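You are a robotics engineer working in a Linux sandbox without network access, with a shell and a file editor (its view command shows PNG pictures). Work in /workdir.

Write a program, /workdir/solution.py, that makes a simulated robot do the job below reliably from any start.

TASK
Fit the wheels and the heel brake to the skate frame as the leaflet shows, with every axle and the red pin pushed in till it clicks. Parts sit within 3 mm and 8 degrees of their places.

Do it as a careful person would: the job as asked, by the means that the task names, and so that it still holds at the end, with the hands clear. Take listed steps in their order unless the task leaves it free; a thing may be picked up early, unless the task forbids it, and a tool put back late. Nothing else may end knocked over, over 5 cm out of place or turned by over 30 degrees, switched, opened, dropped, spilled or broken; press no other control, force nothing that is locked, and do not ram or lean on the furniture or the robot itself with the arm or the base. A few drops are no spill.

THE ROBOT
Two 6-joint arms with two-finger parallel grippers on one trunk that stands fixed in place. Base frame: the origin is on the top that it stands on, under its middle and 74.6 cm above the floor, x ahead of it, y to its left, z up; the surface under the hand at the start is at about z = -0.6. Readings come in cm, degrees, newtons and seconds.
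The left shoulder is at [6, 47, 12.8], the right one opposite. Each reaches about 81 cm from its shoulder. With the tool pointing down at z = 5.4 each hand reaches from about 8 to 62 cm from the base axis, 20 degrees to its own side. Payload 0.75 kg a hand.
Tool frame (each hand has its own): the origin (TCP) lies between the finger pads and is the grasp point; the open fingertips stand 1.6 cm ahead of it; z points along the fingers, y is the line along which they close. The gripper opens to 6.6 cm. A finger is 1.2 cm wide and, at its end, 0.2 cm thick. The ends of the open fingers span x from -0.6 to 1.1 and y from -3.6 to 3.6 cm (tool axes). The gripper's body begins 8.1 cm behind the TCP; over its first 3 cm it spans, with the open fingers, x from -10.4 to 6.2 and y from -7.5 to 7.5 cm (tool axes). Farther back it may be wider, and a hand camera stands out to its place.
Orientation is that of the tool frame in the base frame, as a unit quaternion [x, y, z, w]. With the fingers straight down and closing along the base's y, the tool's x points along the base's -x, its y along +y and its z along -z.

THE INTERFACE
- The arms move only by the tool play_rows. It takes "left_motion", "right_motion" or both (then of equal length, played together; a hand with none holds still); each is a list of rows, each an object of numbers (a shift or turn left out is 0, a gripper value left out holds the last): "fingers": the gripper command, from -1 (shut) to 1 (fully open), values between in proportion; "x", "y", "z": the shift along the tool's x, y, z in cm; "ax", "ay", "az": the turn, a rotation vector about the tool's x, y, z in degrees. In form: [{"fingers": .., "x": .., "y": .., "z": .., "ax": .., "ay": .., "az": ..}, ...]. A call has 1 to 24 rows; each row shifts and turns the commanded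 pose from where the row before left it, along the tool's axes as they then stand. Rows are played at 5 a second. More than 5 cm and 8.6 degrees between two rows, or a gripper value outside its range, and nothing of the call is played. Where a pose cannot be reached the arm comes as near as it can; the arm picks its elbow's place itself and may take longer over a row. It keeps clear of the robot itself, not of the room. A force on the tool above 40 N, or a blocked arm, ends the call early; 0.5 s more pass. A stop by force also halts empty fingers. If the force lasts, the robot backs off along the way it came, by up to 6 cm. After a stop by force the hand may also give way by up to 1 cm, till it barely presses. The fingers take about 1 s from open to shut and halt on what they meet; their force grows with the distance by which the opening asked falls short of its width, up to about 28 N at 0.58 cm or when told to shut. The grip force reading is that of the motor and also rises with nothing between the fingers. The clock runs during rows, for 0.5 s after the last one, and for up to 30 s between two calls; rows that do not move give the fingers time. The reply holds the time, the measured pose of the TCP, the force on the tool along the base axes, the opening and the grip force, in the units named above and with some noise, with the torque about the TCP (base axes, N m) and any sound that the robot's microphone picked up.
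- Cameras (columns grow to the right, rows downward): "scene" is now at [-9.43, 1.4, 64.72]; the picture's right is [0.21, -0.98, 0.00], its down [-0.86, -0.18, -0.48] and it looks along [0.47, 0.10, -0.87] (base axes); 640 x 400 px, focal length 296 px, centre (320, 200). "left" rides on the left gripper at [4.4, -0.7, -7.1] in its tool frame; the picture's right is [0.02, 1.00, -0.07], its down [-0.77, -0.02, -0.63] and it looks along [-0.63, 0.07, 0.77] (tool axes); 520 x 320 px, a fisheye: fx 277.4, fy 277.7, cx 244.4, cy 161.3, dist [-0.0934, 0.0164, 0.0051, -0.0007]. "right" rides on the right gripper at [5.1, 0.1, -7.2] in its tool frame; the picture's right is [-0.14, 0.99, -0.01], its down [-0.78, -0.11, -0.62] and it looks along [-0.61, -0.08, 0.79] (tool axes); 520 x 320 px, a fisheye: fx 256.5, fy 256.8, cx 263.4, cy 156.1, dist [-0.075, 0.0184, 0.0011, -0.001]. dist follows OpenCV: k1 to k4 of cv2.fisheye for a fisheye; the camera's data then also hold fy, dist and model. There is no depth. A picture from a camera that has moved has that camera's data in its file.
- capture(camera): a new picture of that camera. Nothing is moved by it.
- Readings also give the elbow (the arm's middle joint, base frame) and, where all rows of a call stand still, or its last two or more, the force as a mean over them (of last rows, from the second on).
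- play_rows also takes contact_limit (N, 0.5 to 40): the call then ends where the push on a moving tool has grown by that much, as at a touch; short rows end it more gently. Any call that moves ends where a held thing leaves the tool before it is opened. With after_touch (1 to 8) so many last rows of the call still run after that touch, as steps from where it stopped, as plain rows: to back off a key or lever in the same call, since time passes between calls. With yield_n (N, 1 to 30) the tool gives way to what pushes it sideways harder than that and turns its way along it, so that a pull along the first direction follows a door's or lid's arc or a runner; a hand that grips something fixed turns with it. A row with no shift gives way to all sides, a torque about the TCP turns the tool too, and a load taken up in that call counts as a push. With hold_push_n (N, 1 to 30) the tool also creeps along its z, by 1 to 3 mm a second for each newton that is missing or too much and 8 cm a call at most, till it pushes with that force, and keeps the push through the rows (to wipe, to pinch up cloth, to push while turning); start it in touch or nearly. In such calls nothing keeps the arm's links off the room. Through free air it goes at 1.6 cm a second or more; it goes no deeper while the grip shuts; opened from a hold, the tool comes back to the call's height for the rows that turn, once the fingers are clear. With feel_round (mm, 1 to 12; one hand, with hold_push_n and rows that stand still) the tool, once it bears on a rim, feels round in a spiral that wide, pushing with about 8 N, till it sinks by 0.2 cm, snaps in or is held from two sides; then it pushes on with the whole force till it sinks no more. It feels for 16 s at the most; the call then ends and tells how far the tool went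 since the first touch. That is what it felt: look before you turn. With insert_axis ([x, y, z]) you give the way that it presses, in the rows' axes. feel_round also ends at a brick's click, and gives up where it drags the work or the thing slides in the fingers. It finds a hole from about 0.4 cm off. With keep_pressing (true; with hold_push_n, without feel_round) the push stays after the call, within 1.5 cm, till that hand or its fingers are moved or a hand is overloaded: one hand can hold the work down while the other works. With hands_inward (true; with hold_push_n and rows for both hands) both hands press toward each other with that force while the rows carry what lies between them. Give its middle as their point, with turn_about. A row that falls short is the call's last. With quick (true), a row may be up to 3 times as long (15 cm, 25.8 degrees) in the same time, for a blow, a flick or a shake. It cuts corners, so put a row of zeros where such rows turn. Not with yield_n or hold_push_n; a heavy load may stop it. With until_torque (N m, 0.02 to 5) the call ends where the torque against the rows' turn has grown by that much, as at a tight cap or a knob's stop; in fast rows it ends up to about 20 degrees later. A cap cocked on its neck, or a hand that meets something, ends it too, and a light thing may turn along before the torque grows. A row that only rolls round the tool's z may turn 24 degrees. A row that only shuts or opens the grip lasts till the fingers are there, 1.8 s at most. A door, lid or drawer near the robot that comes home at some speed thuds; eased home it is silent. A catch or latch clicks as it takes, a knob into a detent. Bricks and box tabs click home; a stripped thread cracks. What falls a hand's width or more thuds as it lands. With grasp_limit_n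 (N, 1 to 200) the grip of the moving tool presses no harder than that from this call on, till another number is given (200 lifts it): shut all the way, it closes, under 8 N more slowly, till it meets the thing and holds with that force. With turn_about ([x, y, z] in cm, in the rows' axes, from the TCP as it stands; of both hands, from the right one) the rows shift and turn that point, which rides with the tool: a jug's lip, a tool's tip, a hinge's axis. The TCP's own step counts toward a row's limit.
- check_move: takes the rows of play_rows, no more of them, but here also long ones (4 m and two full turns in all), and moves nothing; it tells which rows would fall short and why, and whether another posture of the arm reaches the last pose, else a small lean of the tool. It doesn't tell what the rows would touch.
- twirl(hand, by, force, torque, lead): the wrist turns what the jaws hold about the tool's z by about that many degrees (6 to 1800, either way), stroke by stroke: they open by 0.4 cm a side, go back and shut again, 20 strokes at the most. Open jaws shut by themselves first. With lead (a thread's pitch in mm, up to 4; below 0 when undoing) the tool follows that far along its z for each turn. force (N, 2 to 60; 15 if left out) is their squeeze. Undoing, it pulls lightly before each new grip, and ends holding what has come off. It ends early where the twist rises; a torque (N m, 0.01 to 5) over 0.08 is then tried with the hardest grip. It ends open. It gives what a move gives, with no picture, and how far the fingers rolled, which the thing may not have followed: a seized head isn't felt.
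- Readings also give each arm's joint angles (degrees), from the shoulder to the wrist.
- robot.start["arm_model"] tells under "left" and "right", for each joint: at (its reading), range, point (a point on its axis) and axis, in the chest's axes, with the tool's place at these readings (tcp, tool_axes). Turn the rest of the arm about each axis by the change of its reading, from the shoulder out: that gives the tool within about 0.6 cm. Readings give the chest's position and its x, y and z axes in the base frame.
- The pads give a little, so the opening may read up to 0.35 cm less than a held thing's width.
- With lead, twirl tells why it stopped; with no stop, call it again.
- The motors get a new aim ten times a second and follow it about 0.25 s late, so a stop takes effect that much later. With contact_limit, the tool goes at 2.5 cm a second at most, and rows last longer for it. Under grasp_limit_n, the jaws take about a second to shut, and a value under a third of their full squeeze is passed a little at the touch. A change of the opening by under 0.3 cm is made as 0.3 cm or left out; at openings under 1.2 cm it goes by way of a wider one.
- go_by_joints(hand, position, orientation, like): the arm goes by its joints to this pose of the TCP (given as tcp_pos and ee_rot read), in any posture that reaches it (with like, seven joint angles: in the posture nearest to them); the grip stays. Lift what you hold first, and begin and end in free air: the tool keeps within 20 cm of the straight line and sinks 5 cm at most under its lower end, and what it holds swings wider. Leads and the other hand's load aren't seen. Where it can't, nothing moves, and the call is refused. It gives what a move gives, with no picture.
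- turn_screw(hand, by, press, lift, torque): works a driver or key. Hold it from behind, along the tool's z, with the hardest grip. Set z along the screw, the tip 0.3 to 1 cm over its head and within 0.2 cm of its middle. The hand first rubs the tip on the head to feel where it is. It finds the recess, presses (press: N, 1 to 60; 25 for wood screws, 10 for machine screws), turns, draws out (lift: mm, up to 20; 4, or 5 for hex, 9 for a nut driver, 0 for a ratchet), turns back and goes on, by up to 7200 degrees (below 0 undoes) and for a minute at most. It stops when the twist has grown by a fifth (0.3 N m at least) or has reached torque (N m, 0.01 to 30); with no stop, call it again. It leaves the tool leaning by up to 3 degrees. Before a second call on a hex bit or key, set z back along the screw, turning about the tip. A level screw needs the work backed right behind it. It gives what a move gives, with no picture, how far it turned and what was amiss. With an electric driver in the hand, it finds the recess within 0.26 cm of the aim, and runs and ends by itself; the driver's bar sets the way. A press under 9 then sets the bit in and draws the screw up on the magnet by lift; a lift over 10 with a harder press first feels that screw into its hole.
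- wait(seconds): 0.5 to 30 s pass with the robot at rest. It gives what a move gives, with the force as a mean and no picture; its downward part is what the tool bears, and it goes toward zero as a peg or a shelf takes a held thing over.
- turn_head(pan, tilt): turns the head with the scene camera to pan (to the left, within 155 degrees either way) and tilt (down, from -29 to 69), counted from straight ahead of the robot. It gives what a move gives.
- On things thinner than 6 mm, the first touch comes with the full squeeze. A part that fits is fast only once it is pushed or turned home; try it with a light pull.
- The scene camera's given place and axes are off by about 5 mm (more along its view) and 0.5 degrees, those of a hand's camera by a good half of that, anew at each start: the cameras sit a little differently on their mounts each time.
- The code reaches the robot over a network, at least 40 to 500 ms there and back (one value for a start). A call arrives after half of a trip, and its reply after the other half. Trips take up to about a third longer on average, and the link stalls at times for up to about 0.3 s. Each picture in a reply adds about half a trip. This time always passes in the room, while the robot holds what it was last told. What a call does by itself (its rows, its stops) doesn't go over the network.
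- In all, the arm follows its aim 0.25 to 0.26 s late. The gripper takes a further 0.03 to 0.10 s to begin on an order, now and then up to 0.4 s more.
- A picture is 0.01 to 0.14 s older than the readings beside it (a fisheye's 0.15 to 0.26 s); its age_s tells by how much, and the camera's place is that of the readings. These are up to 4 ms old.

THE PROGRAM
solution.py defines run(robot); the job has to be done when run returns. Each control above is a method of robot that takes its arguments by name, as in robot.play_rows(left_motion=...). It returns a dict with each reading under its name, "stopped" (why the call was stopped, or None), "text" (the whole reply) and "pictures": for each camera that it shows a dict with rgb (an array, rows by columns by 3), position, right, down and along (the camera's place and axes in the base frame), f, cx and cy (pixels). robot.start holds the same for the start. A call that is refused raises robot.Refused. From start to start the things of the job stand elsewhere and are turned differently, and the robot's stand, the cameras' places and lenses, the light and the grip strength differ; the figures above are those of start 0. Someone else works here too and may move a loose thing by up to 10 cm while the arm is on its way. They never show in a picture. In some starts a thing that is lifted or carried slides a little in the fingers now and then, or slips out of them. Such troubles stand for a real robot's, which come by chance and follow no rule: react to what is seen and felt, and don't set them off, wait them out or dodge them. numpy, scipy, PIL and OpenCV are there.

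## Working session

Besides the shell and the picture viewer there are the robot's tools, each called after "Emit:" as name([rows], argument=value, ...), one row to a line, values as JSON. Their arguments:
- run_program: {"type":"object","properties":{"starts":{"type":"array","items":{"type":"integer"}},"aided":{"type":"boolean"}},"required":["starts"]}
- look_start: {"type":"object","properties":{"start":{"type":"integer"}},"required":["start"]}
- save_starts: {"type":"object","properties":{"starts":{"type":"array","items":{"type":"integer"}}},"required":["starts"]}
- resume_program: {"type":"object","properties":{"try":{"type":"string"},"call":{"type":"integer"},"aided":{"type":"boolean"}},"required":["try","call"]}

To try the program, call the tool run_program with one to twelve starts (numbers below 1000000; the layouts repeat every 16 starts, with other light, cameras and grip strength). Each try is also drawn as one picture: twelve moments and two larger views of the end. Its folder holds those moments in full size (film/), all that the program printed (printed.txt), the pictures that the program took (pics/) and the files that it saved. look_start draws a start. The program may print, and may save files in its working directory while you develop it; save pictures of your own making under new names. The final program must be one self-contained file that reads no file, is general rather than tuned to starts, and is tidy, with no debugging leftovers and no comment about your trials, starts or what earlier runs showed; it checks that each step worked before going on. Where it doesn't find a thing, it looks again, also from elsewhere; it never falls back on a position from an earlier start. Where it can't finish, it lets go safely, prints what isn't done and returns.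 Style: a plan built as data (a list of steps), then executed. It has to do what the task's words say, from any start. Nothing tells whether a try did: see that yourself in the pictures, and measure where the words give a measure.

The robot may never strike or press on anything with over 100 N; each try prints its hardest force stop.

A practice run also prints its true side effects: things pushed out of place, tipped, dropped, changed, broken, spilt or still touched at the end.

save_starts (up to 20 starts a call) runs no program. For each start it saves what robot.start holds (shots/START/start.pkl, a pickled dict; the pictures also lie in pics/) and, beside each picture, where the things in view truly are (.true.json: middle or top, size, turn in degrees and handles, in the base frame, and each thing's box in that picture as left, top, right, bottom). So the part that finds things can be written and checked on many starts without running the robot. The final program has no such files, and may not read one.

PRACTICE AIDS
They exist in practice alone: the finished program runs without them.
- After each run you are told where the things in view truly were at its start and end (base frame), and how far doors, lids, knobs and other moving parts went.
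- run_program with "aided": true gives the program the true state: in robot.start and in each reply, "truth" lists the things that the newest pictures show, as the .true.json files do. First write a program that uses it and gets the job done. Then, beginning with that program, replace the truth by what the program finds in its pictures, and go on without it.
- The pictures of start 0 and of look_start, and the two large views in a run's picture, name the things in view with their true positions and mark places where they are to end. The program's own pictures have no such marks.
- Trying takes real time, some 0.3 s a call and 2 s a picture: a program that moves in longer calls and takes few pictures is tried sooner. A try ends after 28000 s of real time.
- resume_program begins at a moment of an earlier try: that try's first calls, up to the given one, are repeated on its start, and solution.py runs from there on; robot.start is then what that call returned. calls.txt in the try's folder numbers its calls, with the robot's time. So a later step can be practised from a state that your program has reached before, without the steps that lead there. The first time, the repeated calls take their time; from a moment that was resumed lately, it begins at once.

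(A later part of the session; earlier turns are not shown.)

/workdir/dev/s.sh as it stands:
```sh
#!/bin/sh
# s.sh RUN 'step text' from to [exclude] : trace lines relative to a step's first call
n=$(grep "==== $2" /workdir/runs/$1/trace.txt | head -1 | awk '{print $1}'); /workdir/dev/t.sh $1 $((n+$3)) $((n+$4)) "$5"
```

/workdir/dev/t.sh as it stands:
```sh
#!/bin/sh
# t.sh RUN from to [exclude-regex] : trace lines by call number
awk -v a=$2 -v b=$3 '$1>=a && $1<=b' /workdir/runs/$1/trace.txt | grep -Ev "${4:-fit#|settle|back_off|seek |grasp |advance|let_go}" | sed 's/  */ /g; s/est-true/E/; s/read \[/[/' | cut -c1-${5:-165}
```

```bash
cd /workdir && dev/s.sh 042_start300 'gold axle through wheel 2' 20 230 'fit#|agreed' | head -190
```

```text
 238 check: at -20.57 -29.34 -0.66 0.49 0.29 9.59 | hand -0.03 -0.00 0.09 0.02 -0.28 0.12 gap 1.46 E -0.05 0.05 -0.07 yaw -0.8 tilt 90/90
 239 travel: right q [ 71 44 62 -11 69 66] at [26.1 0.7 6.9]
 240 check: at -6.47 -0.08 -0.54 -0.63 1.16 0.76 | hand -0.04 0.01 0.09 -0.03 -0.18 -0.16 gap 1.46 E 0.13 0.11 0.02 yaw 0.4 tilt 89/91
 242 settle: miss -0.01 0.09 0.00 0.19 -0.03 -0.20
 243 check: at -4.58 0.13 -0.06 0.50 7.60 0.27 | hand -0.02 -0.00 0.01 -0.32 7.41 -0.46 gap 1.46 E 0.05 0.06 -0.12 yaw -0.1 tilt 90/97
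 247 settle: miss -0.08 -0.01 0.01 -0.05 -0.04 0.01
 248 slide: miss -0.10 -0.16 0.15 force 0 [-2.59, -7.33, -1.23]
 249 slide: miss -0.04 -0.04 0.43 force 0 [-3.78, -9.71, -1.08]
 250 settle: miss -0.03 -0.07 0.01 0.02 0.10 -0.45
 251 slide: miss 0.00 0.02 0.33 force 0 [-3.3, -8.81, -1.36]
 252 slide: miss -0.06 -0.06 0.46 force 0 [-3.28, -9.51, -0.6]
 253 settle: miss 0.01 0.02 -0.00 0.14 -0.15 0.26
 254 slide: miss -0.07 -0.12 0.31 force 0 [-2.74, -8.84, -1.26]
 255 slide: miss -0.06 -0.08 0.48 force 0 [-3.69, -9.24, -0.66]
 255 enter []
 259 settle: miss -0.01 0.07 0.01 0.47 -0.14 -0.02
 260 slide: miss -0.51 0.15 -0.07 force 0 [-5.5, -10.57, -0.6]
 261 check: at -3.95 0.19 -0.06 0.19 0.59 0.09 | hand -0.01 -0.00 0.00 -0.31 7.54 -0.40 gap 1.46 E 0.08 0.10 -0.17 yaw -0.3 tilt 97/90
 264 settle: miss -0.06 -0.05 -0.02 -0.19 0.11 -0.29
 265 slide: miss -0.52 0.25 0.10 force 0 [-5.99, -10.98, -0.82]
 266 check: at -3.99 0.18 0.13 0.12 0.51 0.31 | hand -0.01 0.00 -0.00 -0.34 7.37 -0.50 gap 1.46 E 0.04 0.09 -0.09 yaw -0.1 tilt 97/90
 268 settle: miss 0.04 -0.03 0.07 -0.19 -0.18 0.05
 269 slide: miss -0.53 0.17 -0.04 force 0 [-6.03, -10.39, -0.48]
 270 check: at -3.95 0.03 -0.09 -0.01 0.35 0.32 | hand -0.01 -0.00 0.00 -0.30 7.37 -0.34 gap 1.46 E 0.09 0.04 -0.10 yaw -0.1 tilt 97/90
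 270 advance [3.42]
 271 slide: miss -0.52 0.18 -0.06 force 0 [-5.2, -8.62, -0.6]
 272 check: at -3.95 0.21 -0.09 0.31 0.47 0.39 | hand -0.01 -0.00 0.00 -0.34 7.32 -0.48 gap 1.46 E 0.08 0.13 -0.11 yaw -0.0 tilt 97/90
 273 slide: miss -0.53 0.19 -0.05 force 2 [-7.04, -8.32, -0.74]
 274 check: at -3.96 0.22 -0.08 0.32 0.39 0.36 | hand -0.01 -0.00 0.00 -0.33 7.20 -0.47 gap 1.46 E 0.08 0.13 -0.09 yaw -0.0 tilt 97/90
 274 feel_round [0.12]
 277 slide: miss -0.52 0.10 -0.05 force 1 [-7.99, -11.72, -0.27]
 278 check: at -3.96 0.16 -0.07 -0.08 0.80 0.26 | hand -0.01 -0.00 -0.00 -0.34 7.25 -0.49 gap 1.45 E 0.08 0.07 -0.19 yaw -0.1 tilt 98/90
 279 slide: miss -0.54 0.08 -0.05 force 3 [-3.98, 4.41, -2.72]
 280 check: at -3.97 0.15 -0.07 -0.11 0.65 0.23 | hand -0.00 -0.00 -0.00 -0.31 7.06 -0.36 gap 1.45 E 0.06 0.05 -0.19 yaw -0.2 tilt 98/90
 280 feel_round [0.22]
 283 slide: miss -0.50 0.00 -0.05 force 2 [-8.04, -12.66, -0.52]
 284 check: at -3.89 0.05 -0.02 -0.03 -7.05 -0.04 | hand -0.04 0.00 0.11 -0.28 -0.60 -0.21 gap 1.46 E 0.14 0.05 -0.07 yaw -1.5 tilt 100/82
 284 enter []
 285 settle: miss 0.01 0.03 0.04 -0.31 0.06 -0.22
 286 slide: miss -0.50 0.23 0.09 force 0 [-6.23, -10.95, -0.58]
 287 check: at -3.92 0.26 0.03 0.36 -0.03 0.30 | hand -0.05 0.00 0.12 -0.26 -0.71 -0.11 gap 1.46 E 0.10 0.07 -0.07 yaw -0.1 tilt 93/89
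 288 settle: miss 0.11 0.04 -0.03 0.22 0.05 0.06
 289 slide: miss -0.47 0.12 0.06 force 0 [-6.12, -10.87, -0.94]
 290 check: at -3.90 0.03 0.03 0.04 0.32 0.22 | hand -0.05 0.01 0.13 -0.25 -0.77 -0.06 gap 1.46 E 0.14 0.04 -0.08 yaw -0.2 tilt 93/90
 290 feel_round [0.32]
 293 slide: miss -0.47 0.01 0.09 force 1 [-8.14, -12.23, -0.63]
 294 check: at -3.89 0.04 0.10 0.08 -0.00 0.30 | hand -0.06 0.00 0.14 -0.31 -1.04 -0.35 gap 1.46 E 0.15 0.05 -0.20 yaw -1.1 tilt 96/89
 294 feel_round [0.45]
 297 slide: miss -0.43 -0.00 0.09 force 3 [-9.86, -12.36, -0.24]
 298 check: at -3.84 0.02 0.14 0.32 -5.27 0.01 | hand -0.08 0.00 0.19 -0.30 -6.68 0.06 gap 1.46 E 0.19 0.02 -0.14 yaw -1.4 tilt 99/84
 298 TROUBLE the gold axle doesn't go in
 298 back_off []
 299 slide: miss 0.02 -0.01 0.01 force 0 [4.31, 11.5, -0.84]
 299 travel: right q [69 45 58 -5 74 63] at [26.5 0.9 7.5]
 300 check: at -6.10 0.03 0.02 0.26 -0.10 0.31 | hand -0.07 0.01 0.19 -0.37 -6.63 -0.35 gap 1.46 E 0.17 0.14 -0.20 yaw -0.1 tilt 94/89
 301 settle: miss -0.05 -0.05 0.04 0.33 0.05 -0.02
 302 check: at -4.60 -0.02 0.05 0.38 0.13 -0.23 | hand -0.07 0.01 0.18 -0.32 -6.56 -0.04 gap 1.46 E 0.16 0.08 -0.16 yaw -0.6 tilt 94/90
 302 enter []
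 302 settle: miss -0.07 -0.03 0.05 0.36 0.19 -0.22
 303 slide: miss -0.45 0.10 0.03 force 0 [-7.74, -12.54, -0.73]
 304 check: at -3.90 0.13 0.00 -0.13 0.41 0.12 | hand -0.06 0.01 0.17 -0.29 -6.56 0.12 gap 1.46 E 0.13 0.04 -0.20 yaw -1.3 tilt 93/90
 305 settle: miss 0.00 0.01 -0.00 0.15 -0.22 0.30
 306 slide: miss -0.45 0.16 0.02 force 0 [-7.27, -11.81, -0.88]
 307 check: at -3.91 0.10 0.03 -0.06 0.44 0.32 | hand -0.05 0.01 0.16 -0.29 -6.58 0.17 gap 1.46 E 0.13 0.11 -0.18 yaw -1.1 tilt 93/90
 307 advance [3.42]
 308 slide: miss -0.46 0.18 -0.03 force 0 [-7.36, -11.22, -0.63]
 309 check: at -3.93 0.20 -0.03 -0.07 0.55 0.15 | hand -0.05 0.00 0.15 -0.27 -6.63 0.29 gap 1.46 E 0.10 0.10 -0.14 yaw -1.3 tilt 93/90
 310 slide: miss -0.47 0.13 -0.04 force 2 [-1.97, 3.65, -1.66]
 311 check: at -3.91 0.15 -0.03 -0.20 0.63 0.17 | hand -0.04 0.00 0.15 -0.27 -6.60 0.27 gap 1.46 E 0.11 0.05 -0.15 yaw -1.2 tilt 93/90
 311 feel_round [0.12]
 314 slide: miss -0.51 0.17 0.04 force 2 [-9.71, -12.48, -0.16]
 315 check: at -3.92 0.21 0.05 -0.13 0.39 0.53 | hand -0.04 0.00 0.14 -0.29 -6.72 0.17 gap 1.46 E 0.10 0.12 -0.16 yaw -0.9 tilt 94/90
 316 slide: miss -0.52 0.18 0.03 force 3 [-3.76, 3.72, 1.87]
 317 check: at -3.93 0.22 0.03 0.12 0.57 0.52 | hand -0.04 0.00 0.14 -0.30 -6.82 0.09 gap 1.46 E 0.09 0.04 -0.18 yaw -0.9 tilt 94/90
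 317 feel_round [0.22]
 320 slide: miss -0.49 0.18 -0.02 force 2 [-9.98, -13.8, -0.55]
 321 check: at -3.93 0.19 -0.01 -0.21 0.51 0.35 | hand -0.03 -0.00 0.14 -0.30 -7.11 0.08 gap 1.46 E 0.10 0.10 -0.22 yaw -1.1 tilt 95/90
 321 feel_round [0.32]
 324 slide: miss -0.50 0.18 0.07 force 2 [-6.74, -6.35, 0.54]
 325 check: at -3.93 0.21 0.05 0.06 0.27 -0.41 | hand -0.02 -0.00 0.14 -0.30 -7.47 0.09 gap 1.46 E 0.10 0.10 -0.26 yaw -1.8 tilt 97/90
 325 feel_round [0.45]
 328 slide: miss 0.41 -0.20 0.24 force 3 [-5.63, -8.66, -0.17]
 329 check: at -2.98 -0.20 0.39 0.07 -10.36 -0.92 | hand -0.05 -0.00 0.16 -0.26 -17.61 0.72 gap 1.46 E 0.17 0.10 -0.28 yaw -4.4 tilt 106/79
 329 TROUBLE the gold axle doesn't go in
 329 back_off []
 330 slide: miss 0.12 0.06 0.07 force 0 [-2.72, -4.91, -0.61]
 330 put_back []
 330 set_down []
 331 travel: right q [ 55 -8 131 3 60 36] at [ 16.9 -29.9 7.1]
 332 check: at -20.02 -29.13 0.03 1.33 -1.55 8.56 | hand -0.04 0.00 0.16 -0.26 -17.66 0.77 gap 1.46 E -0.12 0.12 -0.45 yaw -2.9 tilt 97/88
 333 settle: miss 0.09 0.06 -0.02 0.22 -0.23 -0.10
 334 slide: miss -0.01 -0.03 -0.04 force 1 [0.79, 1.24, 2.77]
 334 let_go []
 336 slide: miss 0.09 -0.03 0.22 force 0 [-1.35, 0.23, -4.31]
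 337 travel: right q [62 42 50 -1 79 63] at [31.1 0.3 15.1]
 340 inspect: at 0.07 0.01 -0.06 0.02 -0.47 0.19 E -0.04 0.06 0.18 yaw -0.2 tilt 90/89
 340 carry_out ======== orange wheel into place 2 t=710 cpu=54
 340 choose: cost 10 right [ 17.3 -29.9 1.2] tilt pick 13 place 16 width 1.6 to [33.5 1.9 6. ] up [0. 0. 1.]
 340 grasp []
 342 travel: right q [ 77 -25 139 -13 58 67] at [ 13.6 -31.1 8.7]
 343 locate: gold axle 17.26 -29.99 1.06 E -0.23 -0.00 -0.12 yaw -1.3 tilt 90/89
 346 settle: miss -0.07 0.03 -0.06 0.03 0.20 -0.01
 347 locate: gold axle 17.30 -29.96 1.10 E -0.19 0.05 -0.07 yaw -0.7 tilt 90/89
 348 settle: miss 0.05 0.01 0.08 -0.01 -0.04 -0.31
 349 locate: gold axle 17.34 -30.00 1.10 E -0.15 -0.02 -0.07 yaw -1.4 tilt 90/88
 349 settle: miss 0.00 0.06 0.07 -0.10 0.37 0.40
 350 set_gap: 0.00 -> 1.46 (27 N)
 351 slide: miss -0.14 -0.07 -0.13 force 0 [-0.17, -0.77, -4.8]
 352 check: at -22.28 -29.55 -0.72 -9.55 -2.22 9.62 | hand 0.04 -0.00 0.08 -0.02 -0.39 -0.09 gap 1.46 E -0.07 0.09 -0.11 yaw -0.7 tilt 90/88
 353 travel: right q [69 38 73 -7 55 66] at [26. 0.7 6.7]
 354 check: at -8.57 0.19 -0.56 -0.26 0.81 0.86 | hand 0.03 0.01 0.08 -0.08 -0.19 -0.39 gap 1.46 E 0.16 0.16 -0.01 yaw 0.5 tilt 88/90
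 355 settle: miss -0.03 -0.06 -0.03 -0.48 -0.17 0.52
 356 check: at -6.53 -0.02 0.01 -0.35 0.29 0.75 | hand 0.03 0.00 0.07 -0.09 0.06 -0.43 gap 1.46 E 0.19 0.11 0.09 yaw 0.3 tilt 89/90
 356 enter []
 362 settle: miss 0.04 -0.02 0.01 -0.24 -0.31 0.13
 363 slide: miss -0.21 -0.02 -0.00 force 0 [-4.52, -8.4, -0.8]
 364 check: at -5.60 0.02 -0.03 -0.25 3.12 1.20 | hand 0.05 0.01 0.03 -0.10 3.12 -0.73 gap 1.46 E 0.11 0.19 -0.01 yaw 0.8 tilt 89/93
 364 advance [3.42]
 364 advance [2.52]
 365 slide: miss -0.38 -0.00 -0.15 force 0 [-1.05, -2.39, 0.66]
 366 check: at -4.90 0.03 -0.17 -0.29 0.56 0.26 | hand 0.05 0.01 0.03 -0.08 3.17 -0.66 gap 1.46 E 0.10 0.07 0.01 yaw -0.1 tilt 91/90
 367 slide: miss -0.11 0.03 -0.10 force 2 [-5.28, -8.5, -2.82]
 368 check: at -4.60 0.05 -0.14 -0.45 0.47 0.12 | hand 0.05 0.01 0.03 -0.07 3.32 -0.60 gap 1.46 E 0.09 0.12 -0.05 yaw -0.3 tilt 91/90
 369 slide: miss -0.25 0.10 -0.03 force 0 [-2.51, -2.84, -2.03]
 370 slide: miss 0.04 -0.02 -0.00 force 2 [-5.5, -7.51, -2.05]
 371 slide: miss 0.05 -0.04 -0.03 force 2 [-5.84, -6.88, -1.5]
 372 slide: miss -0.04 -0.03 -0.02 force 2 [-6.51, -7.71, -2.41]
 373 slide: miss 0.00 -0.02 -0.01 force 2 [-5.91, -7.56, -2.98]
 374 slide: miss 0.00 -0.00 -0.01 force 0 [-0.19, -0.28, -1.66]
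 374 push: left 0.34 strength 14
 375 check: at -2.29 -0.00 -0.08 -0.19 0.55 -0.00 | hand 0.04 0.01 0.04 -0.02 3.63 -0.40 gap 1.46 E 0.19 0.06 0.02 yaw 0.6 tilt 89/90
 375 let_go []
 377 slide: miss -0.05 -0.06 -0.32 force 0 [0.35, -0.14, -3.95]
 378 slide: miss -0.06 0.06 -0.23 force 0 [0.63, 0.79, -3.05]
 380 inspect: at -0.51 0.02 -0.09 -0.01 0.34 -0.12 E 0.02 0.08 0.11 yaw -0.5 tilt 91/90
 380 press_home []
 381 travel: right q [ 75 42 69 -33 60 82] at [28.9 1.3 7.3]
 383 set_gap: 0.00 -> 0.00 (20 N)
 384 settle: miss 0.04 -0.10 -0.04 0.05 0.13 -0.09
 385 slide: miss -0.07 -0.01 -0.06 force 0 [-3.19, -9.36, 0.14]
 386 slide: miss -0.11 -0.01 -0.05 force 0 [-3.72, -9.61, -0.37]
 387 slide: miss -0.50 0.22 -0.12 force 0 [-5.25, -9.82, -0.16]
 388 slide: miss -0.46 0.36 -0.02 force 2 [-6.26, -3.11, 0.18]
 389 slide: miss -0.28 -0.02 -0.29 force 5 [-3.97, 6.59, -1.7]
 390 slide: miss -0.22 0.06 -0.16 force 7 [-9.11, -1.61, -2.38]
 391 slide: miss -0.24 0.07 -0.11 force 10 [-11.44, -2.03, -2.11]
 392 slide: miss -0.24 0.03 -0.06 force 12 [-15.58, -6.05, -2.47]
 393 slide: miss -0.23 0.06 -0.05 force 14 [-17.14, -6.93, -0.08]
 394 !! heard: snap
 394 surge: +1 [-19.33, -10.03, 0.61]
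 395 slide: miss -0.03 0.05 -0.08 force 0 [-0.19, 2.88, 0.54]
 395 push: left 0.02 strength 14
 396 slide: miss 0.04 -0.09 -0.46 force 0 [2.88, 10.01, -1.09]
 397 slide: miss 0.12 -0.09 -0.45 force 0 [0.12, -0.7, -4.21]
 399 inspect: at 0.04 -0.01 -0.00 -0.00 0.07 -0.11 E 0.08 0.03 0.23 yaw -0.5 tilt 90/90
 399 carry_out ======== gold axle through wheel 3 t=816 cpu=60
 399 choose: cost 12 right [ 18.4 -33.8 1.2] tilt pick 0 place 1 width 1.6 to [34.6 -5.9 6. ] up [0. 0. 1.]
 399 grasp []
 401 travel: right q [ 51 -23 136 0 65 35] at [ 16.2 -34.4 9.2]
 402 locate: gold axle 18.47 -33.82 1.26 E -0.19 0.17 0.07 yaw -1.6 tilt 90/89
 403 settle: miss 0.07 0.02 0.04 -0.10 -0.09 -0.16
 404 locate: gold axle 18.51 -33.85 1.26 E -0.15 0.13 0.08 yaw -2.1 tilt 90/89
 405 settle: miss 0.07 -0.01 0.03 0.17 -0.11 0.15
 406 locate: gold axle 18.53 -33.85 1.28 E -0.14 0.13 0.12 yaw -1.5 tilt 90/88
 406 settle: miss 0.07 0.02 0.04 0.06 0.82 -0.47
 407 set_gap: 0.00 -> 1.46 (28 N)
 408 slide: miss 0.02 0.02 0.06 force 0 [-0.39, -1.38, -4.04]
 409 check: at -19.62 -25.60 -0.34 0.53 -1.51 8.96 | hand -0.01 0.00 0.03 0.00 -0.73 -0.29 gap 1.45 E -0.10 0.14 0.06 yaw -1.4 tilt 91/88
 410 travel: right q [62 36 75 0 70 54] at [27.5 -6.9 7. ]
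 411 check: at -6.30 -0.09 -0.38 -0.75 0.64 0.85 | hand -0.01 -0.00 0.03 0.00 -0.77 -0.47 gap 1.45 E 0.05 0.10 0.04 yaw -0.5 tilt 88/90
 412 settle: miss -0.18 -0.05 -0.11 -0.28 -0.26 0.11
 413 check: at -4.71 0.01 -0.12 -0.26 -0.31 0.23 | hand -0.01 -0.00 0.03 -0.00 -0.96 -0.49 gap 1.45 E 0.02 0.10 0.05 yaw -1.1 tilt 89/89
 416 settle: miss 0.01 0.04 0.08 0.04 -0.06 0.16
 417 slide: miss 0.01 0.03 0.09 force 0 [-4.71, -7.65, -0.92]
 418 slide: miss 0.08 0.02 0.15 force 0 [-5.21, -7.01, -1.09]
 419 settle: miss 0.04 -0.03 -0.07 0.04 0.05 0.04
 420 slide: miss 0.00 0.01 0.06 force 0 [-4.78, -7.63, -1.15]
 421 slide: miss 0.01 0.07 0.11 force 0 [-4.74, -7.64, -0.56]
 422 settle: miss 0.05 -0.00 0.01 0.15 0.06 -0.19
 423 slide: miss 0.03 -0.01 0.14 force 0 [-4.65, -7.84, -1.18]
 424 slide: miss 0.00 0.03 0.11 force 0 [-4.79, -7.48, -0.98]
 424 enter []
 428 settle: miss 0.01 0.00 0.00 0.19 0.17 -0.16
 429 slide: miss 0.03 0.04 0.13 force 0 [-5.42, -7.91, -1.21]
 430 check: at -3.39 0.07 0.10 0.18 0.14 0.04 | hand -0.01 -0.00 0.04 -0.00 -0.92 -0.58 gap 1.46 E 0.02 0.13 0.07 yaw 0.7 tilt 88/90
 430 advance [3.42]
 430 advance [2.52]
 431 slide: miss 0.03 0.05 0.08 force 0 [-6.06, -7.86, -1.41]
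 432 check: at -2.50 0.07 0.07 0.13 0.06 0.13 | hand -0.02 -0.00 0.05 -0.00 -1.02 -0.54 gap 1.46 E -0.00 0.06 0.14 yaw 0.8 tilt 88/90
 433 slide: miss -0.05 0.05 0.09 force 0 [-6.07, -7.93, -1.84]
```

```bash
cd /workdir && dev/t.sh 042_start300 238 262 'agreed' | grep -E 'fit#|check'; dev/t.sh 042_start300 284 305 'agreed' | grep -E 'fit#.*check|check:'; cat dev/zoom.py; cat dev/pivots.py
```

```text
 238 fit#179 <genexpr> share 0.78 seen 63 mix 0.4 
 238 fit#180 <genexpr> share 0.82 seen 66 mix 0.4 
 238 check: at -20.57 -29.34 -0.66 0.49 0.29 9.59 | hand -0.03 -0.00 0.09 0.02 -0.28 0.12 gap 1.46 E -0.05 0.05 -0.07 yaw -0.8 tilt 90/90
 240 fit#181 update share 0.77 seen 359 mix 0.8 
 240 fit#182 <genexpr> share 0.83 seen 64 mix 0.5 
 240 fit#183 <genexpr> share 0.82 seen 64 mix 0.3 
 240 check: at -6.47 -0.08 -0.54 -0.63 1.16 0.76 | hand -0.04 0.01 0.09 -0.03 -0.18 -0.16 gap 1.46 E 0.13 0.11 0.02 yaw 0.4 tilt 89/91
 243 fit#184 update share 0.83 seen 517 mix 0.9 
 243 fit#185 <genexpr> share 0.72 seen 56 mix 0.5 
 243 fit#186 <genexpr> share 0.81 seen 65 mix 0.8 
 243 check: at -4.58 0.13 -0.06 0.50 7.60 0.27 | hand -0.02 -0.00 0.01 -0.32 7.41 -0.46 gap 1.46 E 0.05 0.06 -0.12 yaw -0.1 tilt 90/97
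 261 fit#187 update share 0.86 seen 590 mix 1.3 
 261 fit#188 <genexpr> share 0.80 seen 63 mix 0.2 
 261 fit#189 <genexpr> share 0.82 seen 64 mix 0.8 
 261 check: at -3.95 0.19 -0.06 0.19 0.59 0.09 | hand -0.01 -0.00 0.00 -0.31 7.54 -0.40 gap 1.46 E 0.08 0.10 -0.17 yaw -0.3 tilt 97/90
 284 check: at -3.89 0.05 -0.02 -0.03 -7.05 -0.04 | hand -0.04 0.00 0.11 -0.28 -0.60 -0.21 gap 1.46 E 0.14 0.05 -0.07 yaw -1.5 tilt 100/82
 287 check: at -3.92 0.26 0.03 0.36 -0.03 0.30 | hand -0.05 0.00 0.12 -0.26 -0.71 -0.11 gap 1.46 E 0.10 0.07 -0.07 yaw -0.1 tilt 93/89
 290 check: at -3.90 0.03 0.03 0.04 0.32 0.22 | hand -0.05 0.01 0.13 -0.25 -0.77 -0.06 gap 1.46 E 0.14 0.04 -0.08 yaw -0.2 tilt 93/90
 294 check: at -3.89 0.04 0.10 0.08 -0.00 0.30 | hand -0.06 0.00 0.14 -0.31 -1.04 -0.35 gap 1.46 E 0.15 0.05 -0.20 yaw -1.1 tilt 96/89
 298 check: at -3.84 0.02 0.14 0.32 -5.27 0.01 | hand -0.08 0.00 0.19 -0.30 -6.68 0.06 gap 1.46 E 0.19 0.02 -0.14 yaw -1.4 tilt 99/84
 300 check: at -6.10 0.03 0.02 0.26 -0.10 0.31 | hand -0.07 0.01 0.19 -0.37 -6.63 -0.35 gap 1.46 E 0.17 0.14 -0.20 yaw -0.1 tilt 94/89
 302 check: at -4.60 -0.02 0.05 0.38 0.13 -0.23 | hand -0.07 0.01 0.18 -0.32 -6.56 -0.04 gap 1.46 E 0.16 0.08 -0.16 yaw -0.6 tilt 94/90
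 304 check: at -3.90 0.13 0.00 -0.13 0.41 0.12 | hand -0.06 0.01 0.17 -0.29 -6.56 0.12 gap 1.46 E 0.13 0.04 -0.20 yaw -1.3 tilt 93/90
# zoom.py cols scale size RUN:fit#... : crops round logged fits -> /tmp/a.png
exec(open('/workdir/dev/tools.py').read())
ims=[]; L={}
for a in sys.argv[4:]:
    if ':' in a: d,a=a.split(':'); L[d]=L.get(d) or fitlog('/workdir/runs/'+d)
    f=L[d][int(a)]; v=fview(f); sh=mk(f['shape']); n=int(sys.argv[3])
    ims.append(draw(v,[sh.at(f['pose'])],mk(f['screen']),float(sys.argv[2]),crop=(v.project(carry(f['pose'],sh.middle)),n,n),label='%s #%s %.2f'%(d[-2:],a,f['share'])))
sheet(ims,int(sys.argv[1]))
# pivots.py GLOB... : firm vs slid fit against the true tilt, for pins
import glob,re,sys,pickle,numpy as np
R=[]
for g in sys.argv[1:]:
  for d in sorted(glob.glob('/workdir/runs/'+g)):
    try: F=pickle.load(open(d+'/fits.pkl','rb'))
    except Exception: continue
    fits=[]; step=''
    for l in open(d+'/trace.txt'):
        if '====' in l: step=l.split('== ')[1][:10]
        if m:=re.search(r'fit#(\d+) <genexpr> share (\S+) seen (\d+) mix (\S+)',l): fits.append((int(m[1]),float(m[2]),int(m[3]),float(m[4])))
        if (m:=re.search(r'check: .* tilt (\d+)/',l)) and ('axle' in step or 'pin' in step) and len(fits)>1:
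            a,b=fits[-2:]; t=180-float(m[1]); ti=lambda k:np.degrees(np.arccos(F[k]['pose'][2,0]))
            R.append((ti(b[0])-ti(a[0]),t-ti(a[0]),b[1]-a[1],b[2]/max(a[2],1),a[1],b[3],d[14:]+l[:5]))
pickle.dump(R,open('/tmp/piv.pkl','wb'))
A=np.array([r[:6] for r in R]); print(len(A),'true off >4:',(abs(A[:,1])>4).sum())
ok=abs(A[:,1])<2.5; print('when firm is right: slid angle pct',np.percentile(abs(A[ok,0]),[50,90,99,100]).round(1))
for name,acc in dict(now=A[:,2]>0.08+0.008*abs(A[:,0]),g05=A[:,2]>0.05,g03=A[:,2]>0.03,always=A[:,2]>-1,seen8=A[:,3]>1.08,seen12=(A[:,3]>1.12)&(A[:,2]>0),seen20=(A[:,3]>1.2)&(A[:,2]>0)).items():
    e=np.where(acc,A[:,1]-A[:,0],A[:,1]); print(name,'accepted',acc.sum(),'err>3:',(abs(e)>3).sum(),'err>6:',(abs(e)>6).sum(),'made worse by 2:',(abs(e)>abs(A[:,1])+2).sum(),'rms(ok) %.2f'%np.sqrt((e[ok]**2).mean()))
for r in R:
    if abs(r[1]-r[0])>abs(r[1])+2.5 and r[2]>0.03: print('worse',np.round(r[:6],2),r[6])
```

```bash
cd /workdir && cat src/d_vision.py
```

```text
# ---------------------------------------------------------------- pictures

WORK_AREA = box((-12, 80), (-60, 75), (-10, 30))
TINTS = {PALE: (0, 0), GREEN: (-0.23, -0.1), WOOD: (0.21, -0.35), ORANGE: (0.58, -0.75),
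         GOLD: (0.18, -1.0), RED: (0.8, -0.1), BLUE: (-0.4, 0.4)}


def name_colours(rgb):
    """Each pixel's colour, going by the logarithms of red and blue over green."""
    logs = np.log(rgb + 12)
    tint, light = logs[..., ::2] - logs[..., 1:2], logs.mean(axis=2)
    some, cast = tint[light > 3.4][::7], np.array([0.06, -0.04])
    for _ in range(6):
        cast = np.vstack([cast, some[norm(some - cast, axis=1) < 0.11]]).mean(axis=0)
    nearest = np.argmin([((tint - cast - value) ** 2).sum(axis=2) for value in TINTS.values()], axis=0)
    colours = np.array(list(TINTS))[nearest]
    table = np.median(light[colours == GREEN] if GREEN in colours else light)
    return np.where((colours == PALE) & (light < table - 0.05), DARK, colours)


def hues(layers):
    return cv2.GaussianBlur(layers - layers.mean(axis=2, keepdims=True), (0, 0), 0.7)


def camera_pose(picture):
    axes = np.c_[picture["right"], picture["down"], picture["along"]]
    return pose(Rotation.from_matrix(axes).as_matrix(), picture["position"])


def distinct(ranked, apart, count):
    """The indices of the first few rows that lie well apart."""
    chosen, left = [], np.arange(len(ranked))
    while len(left) and len(chosen) < count:
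        chosen.append(left[0])
        left = left[norm(ranked[left] - ranked[left[0]], axis=1) > apart]
    return chosen


class Fit:
    """A pose found in a picture, with the share and the number of its edge samples that were seen."""

    def __init__(self, frame, share=0.0, seen=0, merit=-np.inf, mix=None, spread=None):
        self.pose, self.share, self.seen, self.merit = frame, share, seen, merit
        self.mix, self.spread = mix, spread


class Edges:
    """A picture's edge points to a fraction of a pixel, each with the direction across it and its clarity."""

    BINS = 12

    def __init__(self, table, lit):
        self.table, self.lit = table, lit
        self.pixels, self.angles, self.clarity = table[:, :2], table[:, 2], table[:, 3]
        self.tree = cKDTree(self.keys(self.pixels, self.angles))

    @classmethod
    def of(cls, layers, least, lit):
        dx, dy = (cv2.Scharr(layers, -1, *order, scale=1 / 32) for order in ((1, 0), (0, 1)))
        xx, xy, yy = (np.einsum("ijk,ijk->ij", a, b) for a, b in ((dx, dx), (dx, dy), (dy, dy)))
        angle = 0.5 * np.arctan2(2 * xy, xx - yy)
        strength = np.sqrt(0.5 * (xx + yy + np.hypot(xx - yy, 2 * xy)))
        pixels = np.dstack(np.indices(angle.shape, np.float32)[::-1])
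        across = np.dstack([np.cos(angle), np.sin(angle)])
        ahead, behind = (cv2.remap(strength, pixels + sign * across, None, cv2.INTER_LINEAR) for sign in (1, -1))
        floor = np.median(strength) * 1.8 + least
        keep = (strength > ahead) & (strength >= behind) & (strength > floor) & lit
        _, labels, stats, _ = cv2.connectedComponentsWithStats(keep.astype(np.uint8))
        keep &= stats[labels, cv2.CC_STAT_AREA] >= 5
        offset = 0.5 * (behind - ahead)[keep] / (ahead + behind - 2 * strength)[keep]
        clarity = np.minimum(strength / floor / 2.5, 1)
        return cls(np.c_[pixels[keep] + offset[:, None] * across[keep], angle[keep], clarity[keep]], lit)

    @staticmethod
    def keys(pixels, angles):
        return np.c_[pixels, 5 * np.cos(2 * angles), 5 * np.sin(2 * angles)]

    def __add__(self, other):
        new = self.tree.query(other.tree.data)[0] > 1.4
        return Edges(np.vstack([self.table, other.table[new]]), self.lit)

    @cached_property
    def distances(self):
        """For each direction, how far every pixel is from an edge that runs so."""
        row, column = np.clip(self.pixels[:, ::-1].round(), 0, np.array(self.lit.shape) - 1).astype(int).T
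        maps = []
        for angle in np.arange(self.BINS) * np.pi / self.BINS:
            alike = np.abs(np.sin(self.angles - angle)) < 0.28
            blank = np.ones(self.lit.shape, np.uint8)
            blank[row[alike], column[alike]] = 0
            far = cv2.distanceTransform(blank, cv2.DIST_L2, 3)
            far[~self.lit] = far[[0, -1]] = far[:, [0, -1]] = 4
            maps.append(np.minimum(far, 50))
        return np.array(maps)

    def match(self, pixels, angles):
        """For each sample: the direction across it, the distance to its edge and how far that is trusted."""
        across = np.c_[np.cos(angles), np.sin(angles)]
        far, nearest = self.tree.query(self.keys(pixels, angles))
        miss = ((self.pixels[nearest] - pixels) * across).sum(axis=1)
        aside = np.maximum(far ** 2 - miss ** 2, 0)
        return across, miss, self.clarity[nearest] / (1 + (aside / 7) ** 2)


class View:
    """A picture with its lens, its pose, its colours and its edges."""

    arm = None

    def __init__(self, picture):
        self.rgb = np.asarray(picture["rgb"], np.float32)
        self.size = np.array(self.rgb.shape[1::-1])
        self.focal = np.array([picture["f"], picture.get("fy", picture["f"])])
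        self.centre = np.array([picture["cx"], picture["cy"]]) - 0.5
        self.fisheye = picture["dist"] if picture.get("model") == "fisheye" else None
        self.pose = camera_pose(picture)
        off_centre = norm(np.dstack(np.indices(self.size)).swapaxes(0, 1) - self.centre, axis=2)
        self.lit = (off_centre < 0.49 * self.size[0]) | (self.fisheye is None)
        self.smooth = cv2.GaussianBlur(self.rgb, (0, 0), 0.8)
        self.grey = self.smooth.mean(axis=2)
        self.edges = Edges.of(np.dstack([self.grey, 1.2 * hues(self.smooth)]), 0.012 * self.grey, self.lit)
        self.colours = np.pad((name_colours(self.smooth) * self.lit)[1:-1, 1:-1], 1)

    @cached_property
    def matt_edges(self):
        """With the edges of tint alone, which outline even what gleams."""
        return self.edges + Edges.of(hues(np.log(self.smooth + 12)), 0.004 + 0.3 / (self.grey + 12), self.lit)

    @property
    def eye(self):
        return self.pose[:3, 3]

    def bend(self, angle):
        if self.fisheye is None:
            return np.tan(np.minimum(angle, 1.5))
        angle = np.minimum(angle, 1.5)
        return angle * np.polyval(np.r_[self.fisheye[::-1], 1], angle ** 2)

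    def project(self, points):
        local = (points - self.eye) @ self.pose[:3, :3]
        off = norm(local[..., :2], axis=-1, keepdims=True) + 1e-9
        return local[..., :2] / off * self.bend(np.arctan2(off, local[..., 2:])) * self.focal + self.centre

    def rays(self, pixels):
        flat = (np.asarray(pixels) - self.centre) / self.focal
        table = np.linspace(0, 1.4, 600)
        angle = np.interp(norm(flat, axis=-1, keepdims=True), self.bend(table), table)
        return np.concatenate([unit(flat) * np.sin(angle), np.cos(angle)], -1) @ self.pose[:3, :3].T

    def on_level(self, pixels, height):
        rays = self.rays(pixels)
        return self.eye + rays * (height - self.eye[2]) / np.minimum(rays[..., 2:], -1e-3)

    def shows(self, pixels, margin=3):
        inside = ((pixels >= margin) & (pixels < self.size - 1 - margin)).all(axis=-1)
        return inside & self.sample(self.lit, pixels)

    def sample(self, layer, pixels):
        nearest = np.clip(pixels + 0.5, 0, self.size - 1).astype(int)
        return layer[nearest[..., 1], nearest[..., 0]]

    def coloured(self, shape, frame, screen=Shape()):
        """How far what can be seen of a shape shows in its colours, from 0 to 1; less if little can be seen."""
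        points, normals, colours = shape.skin
        points = carry(frame, points + 0.02 * normals)
        pixels = self.project(points)
        areas = np.abs((normals @ frame[:3, :3].T * unit(points - self.eye)).sum(axis=1))
        areas *= ~shape.bulk().at(frame).hides(points, self.eye)
        shown = areas * (self.shows(pixels) & ~screen.hides(points, self.eye))
        return shown @ (self.sample(self.colours, pixels) & colours > 0) / max(shown.sum(), 0.4 * areas.sum(), 1)

    def outline(self, shape, screen, cell=3.0):
        """The samples of a placed shape that show as edges: points and their edges' directions."""
        point, normal, along = shape.samples.transpose(1, 0, 2)
        sight = unit(point - self.eye)
        curved = ~along.any(axis=1)
        keep = ~curved | (np.abs((normal * sight).sum(axis=1)) < 0.066)
        point, normal, along, sight, curved = (a[keep] for a in (point, normal, along, sight, curved))
        along = np.where(curved[:, None], np.cross(normal, sight), along)
        pixels, angles = self.trace(point, along)
        keep = np.flatnonzero(self.shows(pixels))
        keep = keep[~(shape.bulk() + screen.bulk()).hides(point[keep] + 0.03 * normal[keep], self.eye)]
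        cells = np.c_[pixels[keep] // cell, np.round(angles[keep] * 4 / np.pi) % 4] @ [4, 4000, 1]
        keep = keep[np.unique(cells, return_index=True)[1]]
        return point[keep], along[keep]

    def trace(self, points, along):
        pixels = self.project(points)
        run = self.project(points + 0.02 * along) - pixels
        return pixels, np.arctan2(run[:, 0], -run[:, 1])

    def flow(self, points, twists):
        """How far each twist moves each point in the picture."""
        steps = twists[:, None, :3] + np.cross(twists[:, None, 3:], points)
        return (self.project(points + 0.01 * steps) - self.project(points)) / 0.01

    def search(self, edges, points, along, twists, tries=3):
        """The few mixes of the twists that bring the outline nearest to edges, by annealed sampling."""
        random = np.random.default_rng(0)
        some = random.permutation(len(points))[:220]
        pixels, angles = self.trace(points[some], along[some])
        flow = self.flow(points[some], twists).reshape(len(twists), -1)
        maps = edges.distances
        layer = (np.round(angles * len(maps) / np.pi).astype(int) % len(maps)) * maps[0].size
        spread = flow @ flow.T / len(some)
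        reach, scale = np.sqrt(np.trace(spread)), np.linalg.cholesky(spread + 1e-6 * np.eye(len(twists)))
        mixes = 1.2 * random.standard_normal((int(np.clip(150 * reach, 300, 4000)), len(twists)))
        mixes[0] = 0
        for blur in np.geomspace(np.clip(reach / 5, 1.5, 6), 1.2, 7):
            at = (mixes.astype(np.float32) @ flow.astype(np.float32) + pixels.astype(np.float32).ravel() + 0.5).astype(np.int32)
            column, row = np.clip(at[:, ::2], 0, self.size[0] - 1), np.clip(at[:, 1::2], 0, self.size[1] - 1)
            far = maps.ravel()[layer + row * self.size[0] + column] / np.float32(blur)
            merit = (1 / (1 + far * far)).mean(axis=1) - 0.002 * (mixes ** 2).sum(axis=1)
            ranked = mixes[np.argsort(-merit)[:300]]
            best = ranked[distinct(ranked @ scale, blur, 24)]
            jitter = np.linalg.cholesky(inv(2 * np.eye(len(twists)) + 2.5 * spread / blur ** 2))
            mixes = np.repeat(best, 30, axis=0)
            mixes = np.vstack([best, mixes + random.standard_normal(mixes.shape) @ jitter.T])
        return best[distinct(best @ scale, 2.5, tries)]

    def fit(self, shape, guess, twists, screen=Shape()):
        """The pose of a shape whose edges match the picture's, within the leeway of the twists."""
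        placed = shape.at(guess)
        points, along = self.outline(placed, screen)
        if len(points) < 10:
            return Fit(guess)
        middle = points.mean(axis=0)

        def motion(mix):
            slide, spin = np.split(mix @ twists, 2)
            return shift(slide + np.cross(spin, middle)) @ turn(np.degrees(spin), middle)

        best, edges = Fit(guess), self.matt_edges if shape.gleams else self.edges
        for mix in self.search(edges, points, along, twists):
            for tolerances in ((2.5, 2.0, 1.5, 1.2), (1.2, 1.0, 0.8, 0.8, 0.8)):
                start = motion(mix)
                shown, runs = self.outline(placed.at(start), screen)
                if len(shown) < 10:
                    break
                for tolerance in tolerances:
                    step = motion(mix) @ inv(start)
                    now = carry(step, shown)
                    across, miss, trust = edges.match(*self.trace(now, runs @ step[:3, :3].T))
                    slopes = (self.flow(now, twists) * across).sum(axis=2)
                    weighted = slopes * 0.3 * trust / (1 + (miss / tolerance / 1.5) ** 2) ** 2
                    spread = inv(weighted @ slopes.T + np.eye(len(mix)))
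                    mix = mix + spread @ (weighted @ miss - mix)
            else:
                seen = (np.minimum(1.5 * trust, 1) * np.exp(-0.5 * (miss / 1.1) ** 2)).sum()
                merit = seen / max(len(shown), 0.8 * len(points)) - 0.002 * mix @ mix
                if merit > best.merit:
                    best = Fit(motion(mix) @ guess, seen / len(shown), seen, merit, mix, spread)
        return best
```

```bash
cd /workdir && python dev/zoom.py 3 4 130 042_start300:182 185 186 188 189 && sed -n 1,200p src/e_things.py | grep -n "class Pin" 
```

```text
174:class Pin(Part):
```

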